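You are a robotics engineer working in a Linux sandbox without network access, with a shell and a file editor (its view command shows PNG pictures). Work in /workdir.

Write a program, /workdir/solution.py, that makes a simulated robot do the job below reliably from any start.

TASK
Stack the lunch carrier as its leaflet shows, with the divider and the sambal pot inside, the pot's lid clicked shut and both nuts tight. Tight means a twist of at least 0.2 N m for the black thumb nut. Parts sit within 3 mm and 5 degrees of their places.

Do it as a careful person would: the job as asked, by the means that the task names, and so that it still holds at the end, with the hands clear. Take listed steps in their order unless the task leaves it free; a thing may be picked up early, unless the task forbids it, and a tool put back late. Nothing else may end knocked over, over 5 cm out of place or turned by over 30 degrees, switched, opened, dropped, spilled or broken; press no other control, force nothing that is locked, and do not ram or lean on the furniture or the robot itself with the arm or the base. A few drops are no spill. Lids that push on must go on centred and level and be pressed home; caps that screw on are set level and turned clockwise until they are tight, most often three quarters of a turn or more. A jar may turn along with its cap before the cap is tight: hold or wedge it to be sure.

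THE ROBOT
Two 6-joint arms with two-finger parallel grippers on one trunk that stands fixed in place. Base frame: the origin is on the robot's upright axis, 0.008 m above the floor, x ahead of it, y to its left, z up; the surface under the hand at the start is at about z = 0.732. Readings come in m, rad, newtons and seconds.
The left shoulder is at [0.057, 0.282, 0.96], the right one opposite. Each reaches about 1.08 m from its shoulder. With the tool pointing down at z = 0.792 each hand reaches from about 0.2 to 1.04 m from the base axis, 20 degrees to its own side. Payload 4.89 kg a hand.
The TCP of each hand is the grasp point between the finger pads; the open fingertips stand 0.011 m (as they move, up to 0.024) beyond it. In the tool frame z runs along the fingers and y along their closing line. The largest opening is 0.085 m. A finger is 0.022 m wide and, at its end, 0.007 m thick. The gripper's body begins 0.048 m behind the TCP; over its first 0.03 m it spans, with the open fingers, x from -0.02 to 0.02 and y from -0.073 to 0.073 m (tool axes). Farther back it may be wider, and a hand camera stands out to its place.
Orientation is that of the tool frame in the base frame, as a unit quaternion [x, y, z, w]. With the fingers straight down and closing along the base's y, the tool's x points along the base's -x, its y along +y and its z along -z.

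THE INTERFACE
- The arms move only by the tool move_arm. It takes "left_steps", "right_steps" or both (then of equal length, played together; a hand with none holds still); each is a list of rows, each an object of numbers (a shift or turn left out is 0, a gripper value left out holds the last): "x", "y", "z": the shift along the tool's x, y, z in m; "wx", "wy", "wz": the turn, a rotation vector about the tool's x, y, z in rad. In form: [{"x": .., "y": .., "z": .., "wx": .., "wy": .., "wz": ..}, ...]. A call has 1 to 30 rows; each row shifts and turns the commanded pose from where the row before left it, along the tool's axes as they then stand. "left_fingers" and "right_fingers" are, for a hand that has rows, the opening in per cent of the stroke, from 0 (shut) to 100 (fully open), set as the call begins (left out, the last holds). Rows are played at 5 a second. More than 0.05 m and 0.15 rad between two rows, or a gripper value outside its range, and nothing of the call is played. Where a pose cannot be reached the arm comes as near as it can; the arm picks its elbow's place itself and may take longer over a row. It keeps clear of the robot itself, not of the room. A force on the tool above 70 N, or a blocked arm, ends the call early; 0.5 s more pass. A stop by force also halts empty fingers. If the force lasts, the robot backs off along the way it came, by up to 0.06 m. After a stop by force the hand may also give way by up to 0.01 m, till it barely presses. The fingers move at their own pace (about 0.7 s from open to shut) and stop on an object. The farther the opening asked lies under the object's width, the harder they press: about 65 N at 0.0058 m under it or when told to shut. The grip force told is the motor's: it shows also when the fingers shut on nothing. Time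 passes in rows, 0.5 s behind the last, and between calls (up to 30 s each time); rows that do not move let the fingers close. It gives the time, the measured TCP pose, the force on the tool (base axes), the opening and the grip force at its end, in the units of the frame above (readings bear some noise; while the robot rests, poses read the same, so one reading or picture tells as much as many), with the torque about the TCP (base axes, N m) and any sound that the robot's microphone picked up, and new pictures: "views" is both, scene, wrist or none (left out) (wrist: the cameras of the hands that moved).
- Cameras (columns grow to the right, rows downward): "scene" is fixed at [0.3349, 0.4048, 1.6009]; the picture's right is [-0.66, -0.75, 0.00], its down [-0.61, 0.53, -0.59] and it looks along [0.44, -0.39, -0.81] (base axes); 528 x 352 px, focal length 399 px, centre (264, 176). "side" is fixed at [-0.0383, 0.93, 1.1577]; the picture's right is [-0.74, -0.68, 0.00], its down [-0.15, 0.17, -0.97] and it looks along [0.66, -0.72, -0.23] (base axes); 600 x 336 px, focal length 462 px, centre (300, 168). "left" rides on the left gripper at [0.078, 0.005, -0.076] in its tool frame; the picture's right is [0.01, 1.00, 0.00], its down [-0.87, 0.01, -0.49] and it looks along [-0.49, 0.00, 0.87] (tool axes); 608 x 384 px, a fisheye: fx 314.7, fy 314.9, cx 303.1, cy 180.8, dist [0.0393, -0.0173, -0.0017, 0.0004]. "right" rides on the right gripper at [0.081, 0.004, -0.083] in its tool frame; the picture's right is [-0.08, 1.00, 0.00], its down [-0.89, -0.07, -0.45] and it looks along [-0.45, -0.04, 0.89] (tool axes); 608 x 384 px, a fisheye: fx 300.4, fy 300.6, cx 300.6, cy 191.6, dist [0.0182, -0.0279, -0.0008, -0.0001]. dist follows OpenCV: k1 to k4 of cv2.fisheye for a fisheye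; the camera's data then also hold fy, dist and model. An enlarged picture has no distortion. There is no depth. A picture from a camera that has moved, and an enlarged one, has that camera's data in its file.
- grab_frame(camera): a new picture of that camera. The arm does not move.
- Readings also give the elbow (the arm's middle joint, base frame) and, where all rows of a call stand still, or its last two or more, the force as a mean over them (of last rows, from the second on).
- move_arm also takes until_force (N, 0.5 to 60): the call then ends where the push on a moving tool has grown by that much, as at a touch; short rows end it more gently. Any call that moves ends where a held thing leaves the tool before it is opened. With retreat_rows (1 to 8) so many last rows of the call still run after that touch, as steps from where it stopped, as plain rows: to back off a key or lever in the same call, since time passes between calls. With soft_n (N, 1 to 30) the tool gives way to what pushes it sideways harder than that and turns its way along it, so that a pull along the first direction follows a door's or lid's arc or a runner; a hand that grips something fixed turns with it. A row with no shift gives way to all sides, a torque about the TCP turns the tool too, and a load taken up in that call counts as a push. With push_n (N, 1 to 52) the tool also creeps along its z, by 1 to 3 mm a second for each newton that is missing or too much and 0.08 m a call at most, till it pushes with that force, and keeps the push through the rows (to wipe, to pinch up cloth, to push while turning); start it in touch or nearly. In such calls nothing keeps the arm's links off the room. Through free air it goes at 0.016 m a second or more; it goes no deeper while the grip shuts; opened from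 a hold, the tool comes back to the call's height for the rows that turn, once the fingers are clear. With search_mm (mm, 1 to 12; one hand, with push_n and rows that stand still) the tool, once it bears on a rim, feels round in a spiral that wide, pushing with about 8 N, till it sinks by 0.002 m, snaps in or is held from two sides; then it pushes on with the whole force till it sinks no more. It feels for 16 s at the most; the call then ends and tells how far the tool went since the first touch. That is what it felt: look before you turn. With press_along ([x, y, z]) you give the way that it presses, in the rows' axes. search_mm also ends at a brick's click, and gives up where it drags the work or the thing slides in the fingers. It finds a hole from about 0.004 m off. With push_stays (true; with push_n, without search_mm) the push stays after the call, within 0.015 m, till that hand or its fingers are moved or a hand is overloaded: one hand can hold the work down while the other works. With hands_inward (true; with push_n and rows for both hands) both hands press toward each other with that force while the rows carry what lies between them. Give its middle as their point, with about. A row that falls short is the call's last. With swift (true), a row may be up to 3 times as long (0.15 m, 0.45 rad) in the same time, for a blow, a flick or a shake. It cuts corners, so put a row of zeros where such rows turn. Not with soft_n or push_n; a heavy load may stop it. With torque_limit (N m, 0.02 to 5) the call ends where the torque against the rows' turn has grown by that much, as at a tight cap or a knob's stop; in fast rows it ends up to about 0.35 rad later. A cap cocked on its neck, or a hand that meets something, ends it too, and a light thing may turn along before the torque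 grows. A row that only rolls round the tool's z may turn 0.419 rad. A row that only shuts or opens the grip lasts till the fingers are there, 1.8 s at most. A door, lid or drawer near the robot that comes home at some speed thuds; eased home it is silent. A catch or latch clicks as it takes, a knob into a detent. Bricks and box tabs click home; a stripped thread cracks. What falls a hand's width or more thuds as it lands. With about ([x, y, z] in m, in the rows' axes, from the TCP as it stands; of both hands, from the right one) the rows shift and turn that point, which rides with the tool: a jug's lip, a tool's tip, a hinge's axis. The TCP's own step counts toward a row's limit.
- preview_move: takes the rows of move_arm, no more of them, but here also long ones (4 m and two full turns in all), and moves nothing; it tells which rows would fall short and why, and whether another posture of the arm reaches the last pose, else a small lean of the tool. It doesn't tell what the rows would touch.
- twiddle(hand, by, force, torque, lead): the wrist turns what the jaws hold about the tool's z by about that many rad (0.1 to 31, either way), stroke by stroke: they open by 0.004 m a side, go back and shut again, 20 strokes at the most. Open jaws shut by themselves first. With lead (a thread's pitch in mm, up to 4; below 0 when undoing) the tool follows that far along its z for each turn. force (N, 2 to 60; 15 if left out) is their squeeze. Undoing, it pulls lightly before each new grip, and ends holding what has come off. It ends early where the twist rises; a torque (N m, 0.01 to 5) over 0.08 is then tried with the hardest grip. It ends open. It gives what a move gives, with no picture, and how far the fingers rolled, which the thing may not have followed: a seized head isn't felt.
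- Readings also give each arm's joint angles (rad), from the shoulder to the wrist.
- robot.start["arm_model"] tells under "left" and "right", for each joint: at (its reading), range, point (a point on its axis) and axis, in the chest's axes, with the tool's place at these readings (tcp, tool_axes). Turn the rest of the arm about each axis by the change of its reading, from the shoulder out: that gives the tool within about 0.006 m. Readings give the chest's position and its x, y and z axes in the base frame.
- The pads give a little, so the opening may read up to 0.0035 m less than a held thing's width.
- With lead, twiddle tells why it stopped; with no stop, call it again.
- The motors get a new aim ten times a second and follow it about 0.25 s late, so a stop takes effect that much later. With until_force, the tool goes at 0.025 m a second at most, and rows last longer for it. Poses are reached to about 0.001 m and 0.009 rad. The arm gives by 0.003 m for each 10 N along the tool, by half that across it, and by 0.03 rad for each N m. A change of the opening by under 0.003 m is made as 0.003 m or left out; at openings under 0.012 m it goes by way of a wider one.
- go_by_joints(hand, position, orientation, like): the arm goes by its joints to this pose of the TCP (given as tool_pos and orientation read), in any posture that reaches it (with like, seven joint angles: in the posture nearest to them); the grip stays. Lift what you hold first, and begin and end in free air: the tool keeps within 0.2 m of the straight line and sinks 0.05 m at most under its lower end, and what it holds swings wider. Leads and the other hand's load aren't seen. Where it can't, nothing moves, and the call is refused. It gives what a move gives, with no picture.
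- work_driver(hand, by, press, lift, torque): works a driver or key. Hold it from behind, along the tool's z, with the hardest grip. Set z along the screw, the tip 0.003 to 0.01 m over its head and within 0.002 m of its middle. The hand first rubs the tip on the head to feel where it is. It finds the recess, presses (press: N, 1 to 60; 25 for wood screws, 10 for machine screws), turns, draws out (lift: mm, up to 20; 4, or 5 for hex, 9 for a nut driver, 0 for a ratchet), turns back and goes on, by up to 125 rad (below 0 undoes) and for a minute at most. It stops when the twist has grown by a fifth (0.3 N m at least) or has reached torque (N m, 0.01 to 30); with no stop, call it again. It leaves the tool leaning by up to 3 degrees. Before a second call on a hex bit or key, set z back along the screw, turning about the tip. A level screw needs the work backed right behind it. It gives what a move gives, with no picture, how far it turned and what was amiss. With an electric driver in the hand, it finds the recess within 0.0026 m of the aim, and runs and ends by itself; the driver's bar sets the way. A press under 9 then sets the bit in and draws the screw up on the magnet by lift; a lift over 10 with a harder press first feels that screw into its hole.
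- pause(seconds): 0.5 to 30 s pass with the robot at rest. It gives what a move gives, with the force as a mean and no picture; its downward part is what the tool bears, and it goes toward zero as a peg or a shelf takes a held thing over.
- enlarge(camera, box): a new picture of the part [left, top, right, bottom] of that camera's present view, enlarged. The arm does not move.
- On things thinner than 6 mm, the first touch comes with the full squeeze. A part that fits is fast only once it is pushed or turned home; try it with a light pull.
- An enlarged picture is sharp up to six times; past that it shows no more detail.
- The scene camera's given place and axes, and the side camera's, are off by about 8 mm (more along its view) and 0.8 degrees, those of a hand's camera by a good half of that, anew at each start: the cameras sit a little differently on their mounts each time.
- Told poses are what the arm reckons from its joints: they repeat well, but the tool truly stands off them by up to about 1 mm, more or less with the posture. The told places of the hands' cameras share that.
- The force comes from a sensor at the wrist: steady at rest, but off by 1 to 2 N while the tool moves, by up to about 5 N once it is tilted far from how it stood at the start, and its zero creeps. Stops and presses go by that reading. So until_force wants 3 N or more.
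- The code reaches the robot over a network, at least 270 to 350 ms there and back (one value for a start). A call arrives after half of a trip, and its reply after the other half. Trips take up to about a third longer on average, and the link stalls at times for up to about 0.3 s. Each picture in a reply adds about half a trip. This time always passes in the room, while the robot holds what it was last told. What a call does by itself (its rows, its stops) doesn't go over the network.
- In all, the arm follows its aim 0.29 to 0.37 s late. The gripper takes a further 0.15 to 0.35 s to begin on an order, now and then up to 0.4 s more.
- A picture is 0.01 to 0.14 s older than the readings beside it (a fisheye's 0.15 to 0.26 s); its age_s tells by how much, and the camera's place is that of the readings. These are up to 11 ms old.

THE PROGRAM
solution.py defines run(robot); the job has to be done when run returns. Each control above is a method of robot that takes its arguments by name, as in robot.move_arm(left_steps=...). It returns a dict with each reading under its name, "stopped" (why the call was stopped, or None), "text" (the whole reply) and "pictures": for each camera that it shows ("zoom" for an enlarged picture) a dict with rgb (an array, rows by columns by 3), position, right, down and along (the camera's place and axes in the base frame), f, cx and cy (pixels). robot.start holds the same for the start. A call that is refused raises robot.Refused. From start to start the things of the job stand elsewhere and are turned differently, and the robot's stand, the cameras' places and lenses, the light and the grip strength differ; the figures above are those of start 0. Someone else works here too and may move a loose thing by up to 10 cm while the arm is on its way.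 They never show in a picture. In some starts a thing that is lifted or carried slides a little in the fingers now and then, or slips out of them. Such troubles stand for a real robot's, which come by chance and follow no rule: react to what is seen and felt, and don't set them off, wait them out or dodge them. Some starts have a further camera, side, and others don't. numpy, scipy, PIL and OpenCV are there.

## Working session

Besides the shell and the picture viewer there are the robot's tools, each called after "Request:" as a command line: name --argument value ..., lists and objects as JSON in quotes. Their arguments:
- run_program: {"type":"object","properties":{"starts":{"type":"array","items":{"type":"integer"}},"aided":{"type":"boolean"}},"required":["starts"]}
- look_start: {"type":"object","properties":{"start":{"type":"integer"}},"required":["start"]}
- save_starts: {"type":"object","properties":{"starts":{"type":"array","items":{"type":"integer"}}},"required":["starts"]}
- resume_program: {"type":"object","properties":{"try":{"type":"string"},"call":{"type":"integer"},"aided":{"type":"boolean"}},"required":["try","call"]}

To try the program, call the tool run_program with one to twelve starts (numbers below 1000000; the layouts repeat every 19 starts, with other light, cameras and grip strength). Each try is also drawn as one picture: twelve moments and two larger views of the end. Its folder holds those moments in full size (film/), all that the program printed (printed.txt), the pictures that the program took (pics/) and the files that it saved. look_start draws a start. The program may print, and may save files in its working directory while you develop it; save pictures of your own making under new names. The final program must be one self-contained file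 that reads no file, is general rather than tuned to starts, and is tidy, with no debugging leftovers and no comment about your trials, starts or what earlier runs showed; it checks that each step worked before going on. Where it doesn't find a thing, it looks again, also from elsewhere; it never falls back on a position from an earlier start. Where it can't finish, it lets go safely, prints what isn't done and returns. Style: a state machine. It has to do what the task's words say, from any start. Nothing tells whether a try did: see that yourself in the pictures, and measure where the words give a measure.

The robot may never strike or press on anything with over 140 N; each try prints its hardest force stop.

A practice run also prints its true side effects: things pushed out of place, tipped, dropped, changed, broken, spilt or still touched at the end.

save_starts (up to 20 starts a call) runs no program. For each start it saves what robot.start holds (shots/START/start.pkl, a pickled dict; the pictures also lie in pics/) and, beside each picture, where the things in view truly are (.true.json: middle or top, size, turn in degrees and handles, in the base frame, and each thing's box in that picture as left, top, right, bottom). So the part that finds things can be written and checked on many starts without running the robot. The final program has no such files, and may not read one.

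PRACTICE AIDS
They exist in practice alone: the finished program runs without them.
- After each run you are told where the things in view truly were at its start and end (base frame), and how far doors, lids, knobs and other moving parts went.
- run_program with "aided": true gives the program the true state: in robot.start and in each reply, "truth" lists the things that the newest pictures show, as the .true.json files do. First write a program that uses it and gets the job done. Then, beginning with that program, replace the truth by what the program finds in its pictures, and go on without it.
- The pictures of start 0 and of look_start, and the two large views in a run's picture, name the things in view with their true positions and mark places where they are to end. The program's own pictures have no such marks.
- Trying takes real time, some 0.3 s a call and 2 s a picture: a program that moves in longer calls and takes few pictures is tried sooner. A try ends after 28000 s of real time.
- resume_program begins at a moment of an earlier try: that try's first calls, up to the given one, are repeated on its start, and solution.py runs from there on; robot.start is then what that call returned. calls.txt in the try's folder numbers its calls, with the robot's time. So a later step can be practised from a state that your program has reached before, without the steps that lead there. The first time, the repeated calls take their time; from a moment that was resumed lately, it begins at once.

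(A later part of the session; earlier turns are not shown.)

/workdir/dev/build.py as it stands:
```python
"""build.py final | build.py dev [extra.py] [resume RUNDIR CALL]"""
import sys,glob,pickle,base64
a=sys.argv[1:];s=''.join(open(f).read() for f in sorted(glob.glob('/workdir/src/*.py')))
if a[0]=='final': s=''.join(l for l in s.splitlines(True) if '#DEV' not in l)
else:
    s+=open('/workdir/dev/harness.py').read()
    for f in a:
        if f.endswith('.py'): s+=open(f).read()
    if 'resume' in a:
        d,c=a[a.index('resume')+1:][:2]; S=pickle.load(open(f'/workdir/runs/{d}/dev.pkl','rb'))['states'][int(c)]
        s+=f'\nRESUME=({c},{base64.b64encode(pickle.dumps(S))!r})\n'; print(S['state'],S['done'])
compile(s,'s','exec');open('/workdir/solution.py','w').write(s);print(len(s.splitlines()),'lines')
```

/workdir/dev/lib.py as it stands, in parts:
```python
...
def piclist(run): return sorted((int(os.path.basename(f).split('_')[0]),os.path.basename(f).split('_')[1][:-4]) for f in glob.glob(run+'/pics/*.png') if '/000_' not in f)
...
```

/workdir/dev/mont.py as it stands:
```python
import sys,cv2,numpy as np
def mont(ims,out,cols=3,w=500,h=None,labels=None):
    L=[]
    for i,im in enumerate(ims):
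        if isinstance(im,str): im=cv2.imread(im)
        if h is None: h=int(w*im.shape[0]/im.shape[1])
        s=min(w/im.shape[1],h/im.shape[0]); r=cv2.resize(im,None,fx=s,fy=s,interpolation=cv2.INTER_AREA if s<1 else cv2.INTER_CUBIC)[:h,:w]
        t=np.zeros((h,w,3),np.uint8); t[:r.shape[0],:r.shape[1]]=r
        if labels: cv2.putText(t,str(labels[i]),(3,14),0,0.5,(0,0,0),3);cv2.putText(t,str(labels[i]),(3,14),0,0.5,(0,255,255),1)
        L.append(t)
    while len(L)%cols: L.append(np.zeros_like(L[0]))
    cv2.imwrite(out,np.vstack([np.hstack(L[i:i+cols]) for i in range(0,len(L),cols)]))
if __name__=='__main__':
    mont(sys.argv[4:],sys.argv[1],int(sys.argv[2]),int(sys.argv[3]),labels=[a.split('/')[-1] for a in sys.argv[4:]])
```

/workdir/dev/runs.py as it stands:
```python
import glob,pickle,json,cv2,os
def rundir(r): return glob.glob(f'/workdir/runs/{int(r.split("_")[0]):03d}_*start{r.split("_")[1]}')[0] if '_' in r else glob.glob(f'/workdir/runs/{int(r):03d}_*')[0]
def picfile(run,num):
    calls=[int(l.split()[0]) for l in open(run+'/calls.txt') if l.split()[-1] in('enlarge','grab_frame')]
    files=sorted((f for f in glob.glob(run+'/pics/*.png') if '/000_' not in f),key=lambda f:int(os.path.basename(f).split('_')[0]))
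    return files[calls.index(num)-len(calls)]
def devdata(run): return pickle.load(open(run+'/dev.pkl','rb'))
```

```bash
cd /workdir && . dev/env; sed -n 322,424p src/50_job.py; cat src/35_find.py
```

```text
        last = scene.carrier
        for guess in spot(top, views, (0.45, -0.25), (0.98, 0.28), np.add(tables, lift), scales, 4):
            if top is GREEN_TIN and colour_fit(top, guess, views) < 0.5:
                continue
            scene.carrier = Body(GREEN_TIN.solids, shifted(guess.pose, -lift * Z), guess.scale)
            marks = scene.carrier.point(np.vstack([circle_of(z * Z, 80) for z in (BASE_HEIGHT, ROD_TOP)]))
            close = []
            for aside in np.linspace(-0.075, 0.075, 4):
                hand.move(hand.drawn_in(hand_pose(scene.carrier.position + (-0.03, aside, 0.25 if first else 0.3))))
                close.append(hand.zoom(marks))
            body = locate(whole, [scene.carrier], close, 0.03 if first else 0.0)
            note("carrier", body, close)  #DEV
            if body.match > (STILL_THERE if storeys else FOUND) and tilt_of(body.pose) < 0.03:
                scene.carrier = Body(GREEN_TIN.solids, body.pose, body.scale)
                break
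        else:
            scene.carrier = last
            raise Setback("the carrier wasn't found")
        return self.interrupted

    def read_leaflet(self):
        """Finds the leaflet behind the carrier and takes the steps from it; then notes where the parts lie."""
        scene, (x, y, table) = self.scene, self.scene.carrier.position
        if self.tries:
            self.sweeps = {hand.name: self.sweep(hand) for hand in self.hands.values()}
        views = sum(self.sweeps.values(), [])
        guesses = spot(LEAFLET, views, (x + 0.05, y - 0.18), (x + 0.34, y + 0.18), [table], [1.0], 4)
        leaflet = best_of(fit(guess, views, leeway(6, 1, 0, 0.05), 12 * MM) for guess in guesses)
        tins = pictured_tins(leaflet, views)
        note("leaflet", leaflet, views)  #DEV
        if leaflet.match < STILL_THERE or tins is None:
            raise Setback("the leaflet couldn't be read")
        scene.leaflet, scene.to_do = leaflet, steps_for(tins)
        for name, sweep in self.sweeps.items():
            scene.take_stock(self.hands[name], sweep)
        return State.DRAW_NEAR

    def draw_near(self):
        """Slides the green tin a little toward the robot if the nut on its far rod would be hard to turn."""
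        hand, scene, tin = self.hand, self.scene, self.scene.carrier
        stack = scene.stack(solid for step in scene.to_do if step.part is not NUT for solid in step.solids)
        far = max((step.seat for step in scene.to_do if step.part is NUT), key=lambda seat: tin.point(seat)[0])
        cloud = np.vstack([body.cloud() for body in [scene.leaflet] + scene.loose()])
        ways = [-by * X for by in (0.03, 0.02) if nearness(tin.cloud() - by * X, cloud) > 0.02]
        log("turning", best_turning(self.hands.values(), stack, far)[:2], ways[:1])  #DEV
        if not ways or best_turning(self.hands.values(), stack, far)[0] < STRAINED:
            return State.FIND_PART
        rods_and_slots = scene.on_carrier(RODS + DIVIDER.solids).cloud()
        _, grip = best_grip(hand, GREEN_TIN, tin, scene.table, np.vstack([cloud, rods_and_slots]))
        log("tin grip", _, None if grip is None else (tin.local(grip[:3, 3]), hand_yaw(grip), np.pi - tilt_of(grip)))  #DEV
        if grip is None:
            raise Setback("there is no room to take the green tin", State.FIND_PART)
        self.make_room(hand)
        self.travel(hand, grip @ frame(-APPROACH * Z), width=self.size(GREEN_TIN.width) + GREEN_TIN.gape * MM)
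        if hand.feel((grip, 5 * MM)) or not hand.grip(self.size(GREEN_TIN.width), GREEN_TIN.squeezes):
            self.let_go()
            raise Setback("the fingers missed the green tin", State.FIND_CARRIER)
        hand.feel((shifted(hand.pose, ways[0]), 3 * MM), force=10.0)
        scene.carrier = tin.at(shifted(tin.pose, (hand.pose - grip)[:3, 3] * [1, 1, 0]))
        self.let_go()
        return State.FIND_PART

    def search(self):
        """Looks for the part on the table, and on the carrier, where it may have been left or fallen."""
        hand, step, scene = self.hand, self.step, self.scene
        hand.set_fingers(FULL_OPENING)
        body = self.look_at_seat(step.proud + 1)
        if self.sits(body, step.proud) and self.target is not None:
            return State.PRESS if step.part is ORANGE_LID else State.CHECK
        views = self.sweep(hand)
        scene.take_stock(hand, views)
        if self.target is not None or self.tries > 1:
            askew = [body] if body.match > FOUND else []
            scene.add_guesses(step.part, askew + scene.on_top(step.part, self.carrier_views))
            scene.add_guesses(step.part, scene.strayed(step.part, hand, views), views)
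        return State.FIND_PART

    def find_part(self):
        hand, part = self.hand, self.step.part
        self.make_room(hand)
        hand.set_fingers(self.size(part.width) + part.gape * MM)
        guesses = self.scene.guesses[part]
        for guess in [guess for guess in guesses[:6] if guess.match > (0.5 if self.tries else 0.8) * guesses[0].match]:
            body = self.examine(guess)
            if body:
                guesses[0] = self.target = body
                return State.PICK
            guesses.pop(0)
        raise Setback(f"the {part.name} isn't where it was seen", State.SEARCH)

    def pick(self):
        hand, part, body = self.hand, self.part, self.target
        grip, fallen = self.choose_grip(), part is not self.step.part
        self.travel(hand, grip @ frame(-APPROACH * Z), width=self.size(part.width) + part.gape * MM if fallen else None)
        view, up = hand.zoom(widened(body.corners(), 8 * MM)), np.abs(body.pose[2, :3])
        near = fit(body, [view], np.r_[(2 - 1.7 * up) * MM, 0.02 * up, 0], 2.5 * MM)
        note("near", near, [view], moved=(near.position - body.position) / MM)  #DEV
        if near.match < CONFIRMED or gap(near.pose, body.pose)[0] > 3 * MM:
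            raise Setback(f"the {part.name} has been moved", State.SEARCH)
        before, grip = hand.pose, near.pose @ inverse(body.pose) @ grip
        if hand.feel((grip, (3 if fallen else 5) * MM)) and gap(hand.pose, grip)[0] > 6 * MM * fallen:
            self.scene.bumps.append(hand.touch_points())
            hand.move(before)

# ---------------------------------------------------------------- finding parts

FALLEN = 0.9    # rad: the tilt past which a part has to be righted before it can be used


def cue_scores(cues, views, low, high, base, scale, yaws, step=2 * MM):
    """How well the cues fit for a part that stands at height `base`, over a grid of places and for each yaw."""
    rim = 2 + int(max(np.linalg.norm(pairs, axis=-1).max() for _, _, pairs in cues) * MM * scale / step)
    shape = np.ceil((np.asarray(high) - low)[1::-1] / step).astype(int)
    levels = {}
    for z in {point[2] for _, _, pairs in cues for pair in pairs for point in pair}:
        level = Level(np.asarray(low) - rim * step, np.asarray(high) + (rim + 1) * step, base + z * MM * scale, step)
        levels[z] = [level.picture(view, np.log(cv2.GaussianBlur(view.rgb.astype(np.float32), (0, 0), 0.6) + 12))
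                     for view in views]
    scores = np.zeros((len(cues), len(yaws), *shape), np.float32)
    for score, (colour, clear, pairs) in zip(scores, cues):
        layers = {z: np.array([np.where(valid, logs @ np.float32(colour) / clear, np.nan) for logs, valid in levels[z]])
                  for z in {point[2] for pair in pairs for point in pair}}
        for index, yaw in enumerate(yaws):
            total, count = np.zeros((2, *shape), np.float32)
            for pair in pairs:
                cells = rim + np.rint(apply(turn(yaw * Z), pair) * MM * scale / step).astype(int)
                more, less = (layers[point[2]][:, j:j + shape[0], i:i + shape[1]]
                              for point, (i, j, _) in zip(pair, cells))
                difference = more - less
                count += np.sum(difference == difference, axis=0, dtype=np.float32)
                total += np.minimum(np.fmax(difference + 0.5, 0), 1.5).sum(axis=0)
            wanted = np.maximum(count, 0.8 * len(pairs)) + 0.05 * len(pairs) * len(views)
            score[index] = (total - 0.5 * count) / wanted
    return (scores.mean(axis=0) + scores.min(axis=0)) / 2


def spot(part, views, low, high, bases, scales, count):
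    """The likeliest places of a part within a rectangle, best first; `match` is how well its cues fit there."""
    yaws = np.radians(np.arange(0, 180, 5)) * (2 if tilt_of(part.stance) else 1) if part.oblong else [0.0]
    variants = [(base, scale) for base in bases for scale in scales]
    maps, turns = [], []
    for base, scale in variants:
        scores = cue_scores(part.cues, views, low, high, base, scale, yaws)
        scores = np.array([cv2.GaussianBlur(score, (0, 0), 0.7) for score in scores])
        maps.append(scores.max(axis=0))
        turns.append(scores.argmax(axis=0))
    maps, found = np.array(maps), []
    apart = 10 if part is NUT else 20
    for _ in range(count):
        variant, j, i = np.unravel_index(np.argmax(maps), maps.shape)
        base, scale = variants[variant]
        place = (low[0] + 2 * MM * i, low[1] + 2 * MM * j, base)
        found.append(Body(part.solids, upright(place, yaws[turns[variant][j, i]]) @ part.stance_at(scale), scale))
        found[-1].match = float(maps[variant, j, i])
        maps[:, max(0, j - apart):j + apart, max(0, i - apart):i + apart] = -1
    return found


def respot(part, body, views, reach=8 * MM, rises=(0,)):
    """Where, close to a body, the colour cues fit best: those of the standing part, and those of the fallen one."""
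    middle = body.point(part.middle)
    bases = [middle[2] - apply(look.stance, part.middle)[2] * MM * body.scale for look in part.looks]
    return [spot(look, views, middle[:2] - reach, middle[:2] + reach + MM, np.add(base, rises), [body.scale], 1)[0]
            for look, base in zip(part.looks, bases)]


def colour_fit(part, tin, views):
    """How well, from 0 to 1, the enamel on a tin's wall suits that part; its white inside tells the colour cast."""
    if part.redness is None or not views:
        return 1.0
    wall = tin.point(np.vstack([circle_of(z * Z, 62.3, 120) for z in range(14, 48, 3)]))
    mouth = tin.point(np.vstack([circle_of(part.height * Z, radius, 24) for radius in (30, 40, 50)]))
    outward = unit((wall - tin.position) * [1, 1, 0])
    total = weight = 1e-9
    for view in views:
        pixels, inside = view.project(wall), view.project(mouth)
        if view.shows(inside).sum() > 10:
            white = np.median(view.sample(inside[view.shows(inside)], view.rgb), axis=0)
            tints = np.log((view.sample(pixels, view.rgb) + 12.0) / (white + 12)) @ REDDISH
            facing = np.maximum(np.sum(outward * unit(view.eye - wall), axis=1) - 0.1, 0)
            weights = view.shows(pixels) * (facing * tints) ** 2
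            total, weight = total + weights @ tints, weight + weights.sum()
    return max(1 - abs(total / weight - np.clip(total / weight, *part.redness)) / 0.2, 0.0)


def is_right_tin(part, tin, views):
    """Whether a loose tin has the pot's seat if that part has it, and a colour that may be its; true of other parts."""
    if part.redness is None:
        return True
    seat = fit(Body([POT_SEAT], tin.pose, tin.scale), views, leeway(0.5, 0.5, 0, 0), 1.5 * MM)
    return (seat.match > 0.18) == (POT_SEAT in part.core) and colour_fit(part, tin, views) > 0


def pictured_tins(leaflet, views):
    """The loose tins in the order, from below, in which the leaflet shows them; None if the views don't tell."""
    redder = []
    for view in views:
        pixels = view.project(leaflet.point(PICTURED_TINS))
        lower, upper = np.log(view.sample(pixels, view.rgb) + 12.0) @ REDDISH
        redder += list((upper - lower)[view.shows(pixels).all(axis=0)])
    log("pictured", len(redder), np.median(redder) if redder else 0)  #DEV
    if len(redder) < 5 or abs(np.median(redder)) < 0.1:
        return None
    return [YELLOW_TIN, RED_TIN] if np.median(redder) > 0 else [RED_TIN, YELLOW_TIN]


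def find_yaw(body, ears, views):
    """The turns about its own axis at which a round part's eyelets or rods show best."""
    yaws, scores = np.radians(np.arange(0, 180, 1.5)), []
    for yaw in yaws:
        equations = edge_equations(Body(ears, body.pose @ turn(yaw * Z), body.scale), views, 1.3 * MM)
        if equations is None:
            scores.append(0.0)
            continue
        _, _, strengths, weights, _ = equations
        scores.append(np.sum(strengths.max(axis=1) * weights) / (np.sum(weights) + 30))
    scores = np.array(scores)
    peaks = np.flatnonzero((scores >= np.roll(scores, 1)) & (scores >= np.roll(scores, -1)))
    return yaws[peaks[np.argsort(-scores[peaks])[:6]]]


def tumbles(part, guess):
    """The poses, round the middle of the guess, in which a part may have come to lie."""
    if part.oblong:
        long = unit(rotvec_of(part.fallen.stance))
        turns = [turn(pitch * np.cross(long, Z)) @ turn(roll * long)
                 for pitch in (0, -0.25, 0.25, -0.5, 0.5) for roll in np.radians(np.arange(-108, 109, 18))]
        ahead = guess.pose[:3, :3] @ long
        yaw = np.arctan2(np.cross(long, ahead)[2], long @ ahead)
    else:
        tilts = (0.22, 0.45) if part.ears else (0.55, 1.05, 1.57, 2.2, 3.0)
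        turns, yaw = [turn(tilt * axis) for tilt in tilts for axis in circle_of(0, 1)], 0.0
    return [upright(guess.point(part.middle), yaw) @ way @ frame(-part.middle * MM * guess.scale) for way in turns]


def right_way_round(divider, views):
    """A lying divider, turned so that its cut-off corners are the lower ones."""
    ends = [(np.sign(divider.pose[2, 0]) * 1.5, side, end) for end in (-1, 1) for side in (-1, 1)]
    corners, within = (divider.point(DIVIDER.middle + np.multiply(ends, out)) for out in ((1, 57.2, 20.4), (1, 53, 16)))
    cut = sum(np.linalg.norm(view.sample(view.project(corners)) - view.sample(view.project(within)), axis=1)
              * view.shows(view.project(corners)) for view in views)
    if cut[2:].sum() > cut[:2].sum():
        divider.pose = divider.pose @ frame(DIVIDER_HEIGHT * MM * divider.scale * Z) @ turn(np.pi * X)
    return divider


def rough_fit(part, guess, views, growth):
    """The part's core, fitted from several poses round the guess."""
    pose, top = guess.pose, frame(part.height * MM * guess.scale * Z)
    spread = leeway(6, 8, 0.25 if part is POT else 0.08, 0.08, growth)
    sight = unit(np.mean([view.eye for view in views], axis=0) - guess.position)
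    starts = [shifted(pose, by * MM * sight) for by in (0, -8, 8)]
    starts += [pose @ top @ turn(0.9 * spread[3] * axis) @ inverse(top) for axis in (X, -X, Y, -Y)]
    return best_of(fit(Body(part.core, start, guess.scale), views, spread, 7 * MM, 0.3 * MM) for start in starts)


def levelled(part, body, views, growth):
    """The body fitted anew, as if it lay squarely on level ground."""
    up = body.pose[2, :3]
    axis = np.sign(up) * (np.abs(up) == np.abs(up).max())
    slant = np.arccos(min(axis @ up, 1))
    pivot = frame(part.middle * (2 if axis[2] > 0 else 1) * MM * body.scale)
    level = body.at(body.pose @ pivot @ turn(slant * unit(np.cross(axis, up))) @ inverse(pivot))
    level = polish(level, views, np.r_[np.full(3, 2 * MM), 0.03 * np.abs(axis), growth])
    return level if slant < 0.03 or level.match > body.match - 0.04 else body


def locate(part, guesses, views, growth=0.0):
    """Measures a part that stands or lies within a centimetre or two of the guesses."""
    body = best_of(rough_fit(part, guess, views, growth) for guess in guesses)
    for rise, enough in ((0, 0.85), (-15, 0.6), (15, 0.6)):
        if part in LARGE_FIRST and body.match < enough:
            starts = [body.at(shifted(start, rise * MM * Z)) for start in tumbles(part, best_of(guesses))]
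            tumbled = best_of(fit(start, views, leeway(6, 6, 0.2, 0.2), 8 * MM, 0.3 * MM) for start in starts)
            tumbled = rough_fit(part, tumbled, views, growth)
            log("tumbled", body.match, tumbled.match, np.degrees(tilt_of(tumbled.pose)), tumbled.evidence / (body.evidence + 1))  #DEV
            if tumbled.match > body.match + 0.06 and tumbled.evidence > body.evidence:
                body = tumbled
    if part.ears:
        behind = screened(views, [body])
        ears = best_of(fit(Body(part.ears, body.pose @ turn(yaw * Z), body.scale), behind,
                           leeway(0.4, 0.4, 0.004, 0.03), 2 * MM) for yaw in find_yaw(body, part.ears, behind))
        body = Body(part.solids, body.pose @ turn(yaw_of(inverse(body.pose) @ ears.pose) * Z), body.scale)
    body = levelled(part, polish(body, views, leeway(2, 2, 0.05, 0.03, growth)), views, growth)
    return right_way_round(body, views) if part is DIVIDER and tilt_of(body.pose) > FALLEN else body


def in_fingers(part, before, tool, opening, views):
    """Measures a held part, which may have slid down or swung between the pads since it lay like `before`."""
    if part is DIVIDER:
        return fit(before, views, np.array([0.4 * MM, 0, 0, 0, 0, 0, 0]), 1.2 * MM)
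    pads = tool @ frame((fingertip(opening) - part.depth * MM * before.scale) * Z)
    slides = [frame(by * MM * Z) for by in (0, 5, 10)] + [turn(by * Y) for by in (-0.24, -0.12, 0.12, 0.24)]
    slid = best_of(fit(before.at(pads @ slide @ inverse(pads) @ before.pose), views, leeway(3, 3, 0.06, 0.04))
                   for slide in slides)
    slid = polish(slid, views, leeway(1.5, 1.5, 0.03, 0.02))
    steady = fit(before, views, leeway(0.5, 0.3, 0.008, 0.005), 1.5 * MM)
    return slid if slid.match > steady.match + 0.04 else steady


def flat_in_pads(pose):
    """The pose (tool axes) that the divider takes as the pads close on its faces."""
    face = np.sign(pose[1, 0]) * Y
    up = unit(pose[:3, 2] * [1, 0, 1])
    return frame(pose[:3, 3] * [1, 0, 1], np.column_stack([face, np.cross(up, face), up]))
```

```bash
cd /workdir && . dev/env; cat src/30_parts.py src/48_scene.py; sed -n '/def piclist/,$p' dev/lib.py
```

```text
# ---------------------------------------------------------------- the parts (mm, origin under the middle)

ROD_X, ROD_TOP, BASE_HEIGHT, TIN_HEIGHT, FOOT, FLOOR, PLATE = 75.05, 184.0, 55.0, 58.0, 5.0, 8.0, 3.0
SLOT_FLOOR, EARS_Z = 4.2, 41.0
STOREY = TIN_HEIGHT - FOOT
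LID_TOP = BASE_HEIGHT + 2 * STOREY + PLATE
PITCH = 1.0
SNUG = 0.13                             # N m: the twist of a nut that has come down on the handle
TIGHT = {0.6: 1, 0.42: 6, 0.25: 50}     # twists (N m), and after how many nudges that bear them a nut is tight
POT_HEIGHT, POT_SHOULDER, CAP_HEIGHT, NUT_HEIGHT, DIVIDER_HEIGHT, GRIP_Z = 31.0, 24.0, 12.0, 15.0, 42.8, 45.8

# Colour measures as weights of log red, green and blue; their differences ignore exposure and colour cast.
DARK, PALE, REDDISH, GREENISH, WHITISH = (-1, 0, 0), (-1, 0, 1), (1, -1, 0), (-1, 1, 0), (-0.7, 0, 1)


@dataclass(eq=False)
class Part:
    """What a part looks like and how it can be held."""
    name: str
    core: list                                  # its solids, but for the ears
    cues: list                                  # colour measure, a clear difference, pairs of points (more, less)
    ears: list = field(default_factory=list)    # the solids that show how a round core is turned
    oblong: bool = False
    redness: tuple = None                       # the range of a tin's enamel in the measure REDDISH
    faintest: float = 0.4                       # the least fit of its cues that is worth a closer look
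    doubt: float = 2.5                          # by how much its height may be misjudged when it is in its place
    holds: list = field(default_factory=list)   # middle of the grip, the hand's yaw, and a cost
    width: float = 0.0                          # between the pads
    squeezes: tuple = (np.inf,)                 # by how much the opening asked may lie under that, gentlest first
    depth: float = 0.0                          # how far the fingertips go past the middle of the grip
    gape: float = 15.0                          # by how much the fingers open wider than that width
    stance: np.ndarray = field(default_factory=frame)   # how it lies on the table
    fallen: "Part" = None                       # how it looks and is held when it has fallen over

    @property
    def solids(self):
        return self.core + self.ears

    @property
    def height(self):
        return max(solid.corners()[:, 2].max() for solid in self.core)

    @property
    def middle(self):
        return self.height / 2 * Z

    @property
    def is_round(self):
        return not (self.oblong or self.ears)

    @property
    def looks(self):
        return [self, self.fallen] if self.fallen else [self]

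    def stance_at(self, scale):
        return frame(self.stance[:3, 3] * MM * scale, self.stance[:3, :3])

    def may_fall(self, axis, cues, **grip):
        """Adds how the part looks when it lies on its side, fallen over about this axis."""
        pose = turn(np.pi / 2 * axis) @ frame(-self.middle)
        lowest = min(apply(pose, solid.corners())[:, 2].min() for solid in self.core)
        self.fallen = replace(self, cues=cues, stance=shifted(pose, -lowest * Z), gape=9.0, **grip)


def bowl(height, foot):
    under = [(0, 0, 0)] + ([(58.5, 0, 0.3), (58.5, foot, 0)] if foot else [])
    return Turned(under + [(62, foot, 0.3), (62, height - 2.1, 0), (63.45, height - 2.1, 1), (63.45, height, 1),
                           (59.8, height, 1), (59.8, height - 2.1, 1), (60, height - 2.1, 0), (60, foot + 3, 0),
                           (0, foot + 3, 0)], flank=0.5, spacing=4)


def eyelets(top, bore, radius, neck, root):
    solids, low = [], top - 2.9
    for side in (-1, 1):
        joint = side * (ROD_X - np.sqrt(radius ** 2 - neck ** 2))
        lines = [((side * root, y, z), (joint, y, z), 1) for y in (-neck, neck) for z in (low, top)]
        solids += [Turned([(bore, low, 0.6), (radius, low, 0.6), (radius, top, 1), (bore, top, 1.5), (bore, low, 0)],
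                          at=(side * ROD_X, 0, 0), spacing=1.5),
                   Block((side * root, 0.3 - neck, low), (side * (ROD_X - bore - 1), neck - 0.3, top + 0.3),
                         lines=lines, spacing=2)]
    return solids


def ring(more, more_z, less, less_z, count=16):
    """Pairs of points on two circles round the upright axis."""
    return list(zip(circle_of(more_z * Z, more, count), circle_of(less_z * Z, less, count)))


def all_round(z, cost=lambda yaw: 0.0):
    return [(z * Z, yaw, cost(yaw)) for yaw in np.radians(np.arange(0, 360, 15))]


ROD_TIPS = [Turned([(2.95, 166.4, 0), (2.95, ROD_TOP - 1.5, 1), (1.97, ROD_TOP, 1), (0, ROD_TOP, 0)],
                   at=(side * ROD_X, 0, 0), spacing=1) for side in (-1, 1)]
RODS = ROD_TIPS + [solid for side in (-1, 1) for solid in (
    Turned([(2.95, 27, 0), (2.95, 166.4, 0.3)], at=(side * ROD_X, 0, 0)),
    Block((side * 62, -5.9, 22), (side * 81, 5.9, 27), 0.6))]
POT_SEAT = Turned([(25.5, FLOOR + 0.3, 0.3), (25.5, 15, 0.5), (21.8, 15, 0.5), (21.8, FLOOR + 0.3, 0.3)])
RIM_CUES = [(DARK, 0.3, ring(61.6, 57, 56, 57, 32)), (DARK, 0.15, ring(61.6, 57, 67, 57, 32))]
TIN = dict(cues=RIM_CUES, faintest=0.2, width=3.6, depth=11,
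           holds=[(apply(turn(yaw * Z), (0, side * 61.4, 47)), yaw, abs(np.sin(yaw))) for side in (-1, 1)
                  for yaw in np.radians([0, 15, -15, 30, -30, 180, 195, 165, 210, 150])])
TIN_EARS = eyelets(43.9, 4.0, 9.5, 6.0, 62.0)

GREEN_TIN = Part("green tin", [bowl(BASE_HEIGHT, 0)], ears=RODS, redness=(-np.inf, -0.15), **TIN)
YELLOW_TIN = Part("yellow tin", [bowl(TIN_HEIGHT, FOOT), POT_SEAT], ears=TIN_EARS, redness=(0.05, 0.3), **TIN)
RED_TIN = Part("red tin", [bowl(TIN_HEIGHT, FOOT)], ears=TIN_EARS, redness=(0.42, np.inf), **TIN)
DIVIDER = Part(
    "divider",
    [Block((-1.55, -57.9, 0), (1.55, 57.9, DIVIDER_HEIGHT), spacing=2)],
    [(PALE, 0.8, [((0, y, 40), (x, y, 40)) for x in (-40, 40) for y in range(-50, 51, 25)]),
     (PALE, 0.8, [((0, side * 52, z), (0, side * 65, z)) for side in (-1, 1) for z in (6, 22, 40)]),
     ((0, -1, 1), 0.3, [((0, y, z), (0, np.sign(y) * 70, z)) for y in (-40, -15, 15, 40) for z in (22, 40)])],
    oblong=True, doubt=4.5, width=3.1, depth=9,
    holds=[((0, y, 33.8), side * np.pi / 2, abs(y) / 200) for y in (0, -15, 15, -30, 30) for side in (-1, 1)])
POT = Part(
    "sambal pot",
    [Turned([(0, 0, 0), (19.5, 0, 0), (21, 1.5, 1), (21, POT_SHOULDER, 1), (18.55, POT_SHOULDER, 0.3), (18.55, 30, 1),
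             (17.6, POT_HEIGHT, 0.5), (15.9, POT_HEIGHT, 1), (15.9, 28.1, 1), (0, 28.1, 0)], spacing=2)],
    [(PALE, 0.4, ring(18, 29, 9, 29) + ring(18, 29, 13, 29)), (WHITISH, 0.25, ring(18, 29, 32, 15)),
     (REDDISH, 0.2, ring(4, 29, 18, 29))],
    holds=all_round(18), width=42, squeezes=(1.3, 1.7, 2.1), depth=6.5)
ORANGE_LID = Part(
    "orange lid",
    [Turned([(0, 9.8, 0), (18.5, 9.8, 0.6), (18.5, 1.1, 0.6), (19.6, 0, 1), (22.45, 0, 1), (22.45, 10.45, 1),
             (20.95, CAP_HEIGHT, 1), (0, CAP_HEIGHT, 0)], spacing=1.5)],
    [((1, 0, 0), 0.08, ring(18, 11, 28, 6) + ring(19, 6, 25, 6)), ((2, -1, 0), 0.15, ring(8, 11, 29, 6)),
     ((1, -0.75, 0), 0.06, ring(18, 11, 27, 6) + ring(13, 11, 34, 6))],
    holds=all_round(7.5), width=44.9, squeezes=(3.2, 4.2), depth=4.5)
GREEN_LID = Part(
    "green lid",
    [Turned([(0, 0, 0), (58.5, 0, 0.1), (58.5, FOOT, 0), (63.4, FOOT, 1), (63.4, 6.9, 1), (62.6, 7.7, 0), (0, 7.7, 0)],
            spacing=4),
     Turned([(10.5, 8, 1), (10.5, 24.55, 0.5), (9.1, 26, 1), (0, 26, 0)], spacing=1.5)],
    [(GREENISH, 0.3, ring(58, 7, 69, 7, 24) + ring(40, 7, 72, 7)), (DARK, 0.5, ring(5, 22, 70, 7)),
     ((0, -1, 0), 0.5, ring(5, 22, 25, 7))],
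    ears=eyelets(8.0, 3.75, 9.5, 6.2, 63.4),
    holds=all_round(18, lambda yaw: 0.25 * abs(np.cos(yaw))), width=21, depth=7)
HANDLE = Part(
    "handle",
    eyelets(PLATE, 3.7, 11.5, 10.9, 35.8) + [
        Block((-33, -10.7, 0), (-35.8, 10.7, 55), spacing=1.2), Block((33, -10.7, 0), (35.8, 10.7, 55), spacing=1.2),
        Turned([(8.7, -32.9, 1), (8.7, 32.9, 1)], at=(0, 0, GRIP_Z), rotvec=np.pi / 2 * Y)],
    [(PALE, 0.25, [((side * x, y * 7, 3), (side * x, y * 16, 3)) for x in (50, 60, 69, 78) for y in (-1, 1)]
      + [((side * 83, 0, 3), (side * 92, 0, 3))] * 2) for side in (-1, 1)]
    + [((0.5, -1, -0.5), 0.4, [((x, 0, 48), (x, y, 48)) for x in range(-26, 27, 13) for y in (-17, 17)])],
    oblong=True, faintest=0.35, holds=[(GRIP_Z * Z, yaw, 0.0) for yaw in (0, np.pi)], width=17.4, depth=12)
NUT = Part(
    "thumb nut",
    [Turned([(0, 0, 0), (9, 0, 0.2), (9, 5, 0), (13.6, 5, 1), (13.6, 13.4, 1), (12.2, NUT_HEIGHT, 1),
             (0, NUT_HEIGHT, 0)], spacing=1.5), Turned([(3.2, NUT_HEIGHT, 1.5)], spacing=0.5)],
    [(DARK, 0.6, ring(8, 14, 24, 8) + ring(10, 8, 19, 8)), (PALE, 0.25, ring(8, 14, 26, 8)),
     (REDDISH, 0.08, ring(25, 8, 8, 14))],
    holds=all_round(10.5), width=26.8, depth=6)
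LARGE_FIRST = [YELLOW_TIN, RED_TIN, GREEN_LID, HANDLE, DIVIDER, POT, ORANGE_LID, NUT]

FACE = ([((side * 13, y, 2), (side * 30, y, 2)) for side in (-1, 1) for y in (-45, -15, 15, 45)]
        + [((x, side * 50, 2), (x, side * 67, 2)) for side in (-1, 1) for x in (-10, 10)])
DIVIDER.may_fall(
    Y, [(PALE, 0.6, FACE), ((0, -1, 1), 0.25, FACE)], width=DIVIDER_HEIGHT, squeezes=(3.5, 4.5), depth=4.5,
    holds=[((0, y, 1.55), side * np.pi / 2, 0.42 - abs(y) / 100) for y in (-42, 42, -26, 26) for side in (-1, 1)])
HANDLE.may_fall(
    X, [(PALE, 0.2, [((side * x, 26, 11), (side * x, y, 11)) for x in (45, 58) for y in (10, 42)]
         + [((side * 34.4, y, 11), (side * x, y, 11)) for x in (18, 50) for y in (0, 12)]) for side in (-1, 1)]
    + [((0.5, -1, -0.5), 0.4, [((x, -18, 11), (x, y, 11)) for x in (-24, -8, 8, 24) for y in (-36, 0)])],
    width=71.6, depth=4)
POT.may_fall(X, [(WHITISH, 0.25, ring(8, 21, 36, 21) + ring(13, 21, 30, 21))], depth=8)
ORANGE_LID.may_fall(X, [(colour, 1.5 * clear, ring(4, 22, 28, 22)) for colour, clear, _ in ORANGE_LID.cues], depth=4)
NUT.may_fall(X, [(DARK, 0.6, ring(5, 13, 22, 13)), (PALE, 0.25, ring(5, 13, 26, 13))], depth=4)

SHEET = Block((-210, 0, 0), (210, -1, 297), rotvec=0.47 * X)
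LEAFLET = Part(
    "leaflet", [SHEET],
    [(PALE, 0.25, [((x, -4, 7), (x, 8, 0)) for x in range(-200, 201, 40)]),
     (PALE, 0.25, [((side * 203, -z / 2, z), (side * 218, -z / 2, z)) for z in (7, 30) for side in (-1, 1)])],
    oblong=True)
# The lower and the upper loose tin in the leaflet's picture of the finished stack.
PICTURED_TINS = apply(SHEET.pose, [[(x, 0, z) for x in range(13, 38, 4)] for z in (31, 48)])


@dataclass(eq=False)
class Step:
    """One picture of the leaflet."""
    part: Part
    hand: str
    seat: np.ndarray        # where the part belongs, from under the middle of the green tin
    entry: float            # the height over its seat at which it meets what takes it
    host: list              # the solids that take it
    proud: float = 0.0      # how far over its seat it may rest until it is pressed or screwed home
    action: str = "fit"     # or, for a nut that is on its rod already, "start" or "tighten"
    raised: float = 0.0     # how far over its seat the part was seen after this step

    @property
    def place(self):
        return tuple(self.seat)

    @cached_property
    def solids(self):
        return [solid.moved(self.seat) for solid in self.part.solids]


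def steps_for(tins):
    """The leaflet's steps, with the loose tins in this order from below.

    One nut is started before the other is tightened, lest that one lever the lid up."""
    steps = [Step(DIVIDER, "right", SLOT_FLOOR * Z, BASE_HEIGHT - SLOT_FLOOR, GREEN_TIN.solids)]
    base = BASE_HEIGHT - FOOT
    for tin in tins:
        steps.append(Step(tin, "left", base * Z, ROD_TOP - EARS_Z - base, GREEN_TIN.solids))
        if POT_SEAT in tin.core:
            pot = Step(POT, "right", (base + FLOOR) * Z, 7, steps[-1].solids)
            lid = Step(ORANGE_LID, "right", pot.seat + POT_SHOULDER * Z, POT_HEIGHT - POT_SHOULDER, pot.solids, 2)
            steps += [pot, lid]
        base += STOREY
    nuts = [Step(NUT, "right", tip.pose[:3, 3] + (LID_TOP + PLATE) * Z, ROD_TOP - LID_TOP - PLATE, [tip], 8)
            for tip in ROD_TIPS]
    return [*steps, Step(GREEN_LID, "right", base * Z, ROD_TOP - FOOT - base, RODS),
            Step(HANDLE, "right", LID_TOP * Z, ROD_TOP - LID_TOP, RODS, 2),
            *nuts, replace(nuts[1], action="start"), *(replace(nut, action="tighten") for nut in nuts)]


# ---------------------------------------------------------------- what is known of the table

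class Scene:
    """The carrier with what is stacked on it, and the likeliest places of the parts that are still loose."""

    def __init__(self):
        self.carrier = self.leaflet = None
        self.done, self.to_do = [], steps_for([YELLOW_TIN, RED_TIN])
        self.guesses = {}
        self.bumps = []     # points at which a finger has met something unforeseen

    @property
    def table(self):
        return self.carrier.position[2]

    def on_carrier(self, solids):
        return Body(solids, self.carrier.pose, self.carrier.scale)

    def stack(self, added=(), but=None):
        """The carrier with what is on it, with some more solids, or without the part of one step."""
        latest = {step.place: step for step in self.done if but is None or step.place != but.place}
        solids = [solid.moved(step.raised * Z) if step.raised else solid
                  for step in latest.values() for solid in step.solids]
        return self.on_carrier(GREEN_TIN.solids + solids + list(added))

    def top_storey(self):
        """The topmost tin or lid, and the height (mm) from which its cues count."""
        storeys = [(step.part, step.seat[2]) for step in self.done if step.part.ears]
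        return storeys[-1] if storeys else (GREEN_TIN, BASE_HEIGHT - TIN_HEIGHT)

    def stack_marks(self):
        """Points that a view of the carrier should take in."""
        part, base = self.top_storey()
        tips = [circle_of((side * ROD_X, 0, ROD_TOP), 9, 6) for side in (-1, 1)]
        return self.carrier.point(np.vstack(tips + [circle_of((base + part.height) * Z, 72)]))

    def loose(self):
        wanted = Counter(step.part for step in self.to_do if step.action == "fit")
        return [body for part, bodies in self.guesses.items() for body in bodies[:wanted[part]]]

    def cloud(self, but=None):
        """Points on everything that the hands have to keep clear of."""
        bodies = [] if self.carrier is None else [self.stack(), self.leaflet] + self.loose()
        return np.vstack([np.zeros((0, 3))] + self.bumps + [body.cloud() for body in bodies if body not in (None, but)])

    def free_places(self, body):
        """Places where there is room to set this body down: in front of the carrier, or where it lies."""
        places = [np.array([0.5, self.carrier.position[1] + aside, self.table]) for aside in (0, -0.1, 0.1, -0.2)]
        room = np.linalg.norm(body.corners() - foot_of(body), axis=1).max() + 0.01
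        cloud = self.cloud(but=body)
        return [place for place in places + [foot_of(body)] if nearness(place, cloud) > room]

    def is_taken(self, part, body):
        """Whether a body that looks like this part is one that an earlier step has put in its place."""
        middles = [step.seat + step.part.middle + step.raised * Z
                   for step in self.done if bool(step.part.ears) == bool(part.ears)]
        point = body.point(part.middle)
        return any(np.linalg.norm(self.carrier.local(point) - middle) < 11 for middle in middles)

    def on_top(self, part, views):
        """Where these views of the carrier show the part lying in its topmost tin or on its lid."""
        top, base = self.top_storey()
        middle = self.carrier.point((PLATE if top is GREEN_TIN else base + FLOOR) * Z)
        low, high = middle[:2] - 0.06, middle[:2] + 0.06
        return [body for look in part.looks if not part.ears
                for body in spot(look, views, low, high, [middle[2]], [self.carrier.scale], 2)]

    def strayed(self, part, hand, views):
        """Where these views of the table show the part fallen over, or lying on other things."""
        bases = self.table + np.array([0, 0.012, 0.03, 0.05] if part.fallen else [0.025, 0.04, 0.055])
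        return spot(part.looks[-1], views, *hand.field(self.carrier), bases, [self.carrier.scale], 3)

    def add_guesses(self, part, bodies, views=()):
        """Adds places at which the part may be; those that fall on other things count for less."""
        others = [body for body in [self.carrier] + self.loose() if body not in self.guesses[part]]
        others = np.vstack([body.cloud()[:, :2] for body in others])
        for body in bodies:
            body.match *= colour_fit(part, body, views)
        likely = [body for body in bodies if body.match > part.faintest]
        for body in likely:
            if nearness(body.point(part.middle)[:2], others) < 10 * MM:
                body.match *= 0.62
        self.guesses[part] = sorted(self.guesses[part] + likely, key=lambda body: -body.match)

    def take_stock(self, hand, views):
        """Notes where the views show this hand's parts; large parts go first, since they hide look-alikes."""
        for view in views:
            view.hide(self.leaflet.cloud())
        parts = {step.part for step in self.to_do if step.hand == hand.name and step.action == "fit"}
        self.guesses.update({part: [] for part in parts})
        bases = [self.table, self.table + 0.01]
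        for part in sorted(parts, key=LARGE_FIRST.index):
            self.add_guesses(part, spot(part, views, *hand.field(self.carrier), bases, [self.carrier.scale], 6), views)
            log("stock", part.name, [(b.position.round(3).tolist(), round(float(b.match), 2)) for b in self.guesses[part]])  #DEV
def piclist(run): return sorted((int(os.path.basename(f).split('_')[0]),os.path.basename(f).split('_')[1][:-4]) for f in glob.glob(run+'/pics/*.png') if '/000_' not in f)
def final_calib(run):
    """brackets and mounts of a run made with the final build"""
    f=f'/tmp/cal_{os.path.basename(run)}.pkl'
    if os.path.exists(f): return pickle.load(open(f,'rb'))
    L=piclist(run);out={}
    for h,P in (('left',L[:9]),('right',L[9:18])):
        side=1 if h=='left' else -1;V=[View(rawpic(run,*p)) for p in P]
        tools=[hand_pose((.68,.04*side,1.01),y) for y in (-.55,-1.6,1.6,.55)]
        B=[inverse(t)@v.told for t,v in zip(tools,V[5:])]
        br=frame(np.mean([b[:3,3] for b in B],0),Rotation.from_matrix([b[:3,:3] for b in B]).mean().as_matrix())
        for i,v in enumerate(V):
            if i!=4: hide_gripper(v,v.told@inverse(br),.0855)
        st=np.array([.68,.04*side,1.01])
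        out[h]=(br,calibrate(V[5:]+V[:4],Level(st-.3,st+.3,.75,.7*MM),V[4],V[4].told@inverse(br)))
    pickle.dump(out,open(f,'wb'));return out
def finalviews(run,h,nums,opening,kind='zoom'):
    br,M=final_calib(run)[h];V=[View(rawpic(run,n,kind),M) for n in nums]
    for v in V: v.tool=v.told@inverse(br);hide_gripper(v,v.tool,opening)
    return V
```

```bash
cd /workdir && . dev/env; grep -n "has_colour\|hues" src/*.py dev/*.py | head; python dev/build.py dev && (time timeout 500 python dev/fake.py 8 | tail -8); cat runs/025_start105/printed.txt | head -30; awk 'NR>0' runs/025_start105/calls.txt | wc -l
```

```text
dev/t_hue.py:2:def hues(tin,views):
dev/t_hue.py:15:g=Body(YELLOW_TIN.solids,upright((.657,.189,.761)),1.017);b=locate(YELLOW_TIN,[g],V[:2]);print(b.match,best_of(respot(YELLOW_TIN,b,V[:2])).match,hues(b,V[:2]),hues(b,V))
dev/t_hue.py:19:    R.setdefault('green raw',[]).append(hues(car,sw_all))
dev/t_hue.py:23:            n=n[0];b=Body([],n['pose'],n['scale']);R.setdefault(nm+' zoom',[]).append(hues(b,noteviews(r,n)));R.setdefault(nm+' raw',[]).append(hues(b,sw['left']))
2341 lines
INSERT RELEASE CHECK REACH_NUT STEADY RUN_DOWN LET_UP CHECK REACH_NUT STEADY RUN_DOWN TIGHTEN LET_UP CHECK REACH_NUT STEADY RUN_DOWN TIGHTEN LET_UP CHECK FINISH 164
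insert: the red tin was stopped 40 mm over its seat
insert: the red tin was stopped 40 mm over its seat
insert: the red tin was stopped 40 mm over its seat
insert: the red tin was stopped 41 mm over its seat
insert: the red tin was stopped 40 mm over its seat
insert: the red tin was stopped 41 mm over its seat
insert: the red tin was stopped 40 mm over its seat
insert: the red tin was stopped 40 mm over its seat
insert: the red tin was stopped 40 mm over its seat
insert: the red tin was stopped 40 mm over its seat
insert: the red tin was stopped 40 mm over its seat
insert: the red tin was stopped 40 mm over its seat
align: the red tin has slid in the fingers
not done: fit the red tin, fit the green lid, fit the handle, fit the thumb nut, fit the thumb nut, start the thumb nut, tighten the thumb nut, tighten the thumb nut
334
real	0m5.415s
user	0m5.127s
sys	0m0.165s
```

```bash
cd /workdir && . dev/env; python - <<'E'
from lib import *
L=piclist('runs/025_start105');print([p for p in L if 190<p[0]<260])
E
sed -n 195,245p runs/025_start105/calls.txt | cut -c1-150; ls runs/025_start105 runs/025_start105/film
```

```text
[(191, 'zoom'), (193, 'zoom'), (204, 'zoom'), (206, 'zoom'), (211, 'zoom'), (213, 'zoom'), (215, 'zoom'), (220, 'zoom'), (222, 'zoom'), (224, 'zoom'), (225, 'zoom'), (228, 'zoom'), (234, 'zoom'), (236, 'zoom'), (237, 'zoom'), (240, 'zoom'), (246, 'zoom'), (248, 'zoom'), (249, 'zoom'), (252, 'zoom'), (258, 'zoom')]
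195 380.5 s enlarge
196 383.4 s move_arm
197 385.4 s move_arm
198 387.2 s move_arm
199 390.4 s move_arm
200 390.6 s enlarge
201 392.7 s move_arm
202 393.0 s enlarge
203 395.0 s enlarge
204 397.9 s move_arm
205 399.8 s move_arm
206 400.1 s enlarge
207 403.0 s move_arm
208 405.1 s move_arm
209 407.0 s move_arm
210 410.2 s move_arm
211 410.5 s enlarge
212 412.6 s move_arm
213 412.9 s enlarge
214 414.8 s enlarge
215 417.7 s move_arm
216 419.6 s move_arm
217 419.9 s enlarge
218 422.7 s move_arm
219 424.7 s move_arm
220 426.6 s move_arm
221 429.8 s move_arm
222 430.1 s enlarge
223 432.2 s move_arm
224 432.5 s enlarge
225 434.4 s enlarge
226 437.4 s move_arm
227 439.3 s move_arm
228 439.6 s enlarge
229 442.4 s move_arm
230 444.4 s move_arm
231 446.3 s move_arm
232 449.5 s move_arm
233 449.8 s enlarge
234 451.9 s move_arm
235 452.1 s enlarge
236 454.1 s enlarge
237 457.1 s move_arm
238 459.0 s move_arm
239 459.3 s enlarge
240 462.2 s move_arm
241 464.2 s move_arm
242 466.1 s move_arm
243 469.2 s move_arm
244 469.5 s enlarge
245 471.6 s move_arm
runs/025_start105:
calls.txt
film
film.png
pics
printed.txt
solution.py

runs/025_start105/film:
00_0s.png
01_25s.png
02_58s.png
03_102s.png
04_133s.png
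05_171s.png
06_222s.png
07_276s.png
08_346s.png
09_430s.png
10_533s.png
11_636s.png
```

```bash
cd /workdir && . dev/env; P=runs/025_start105/pics; python dev/mont.py /tmp/v/a.png 4 400 $P/{204,206,211,213,215,220,222,224,225,228,234,236}_zoom.png
```

```text
(no output)
```

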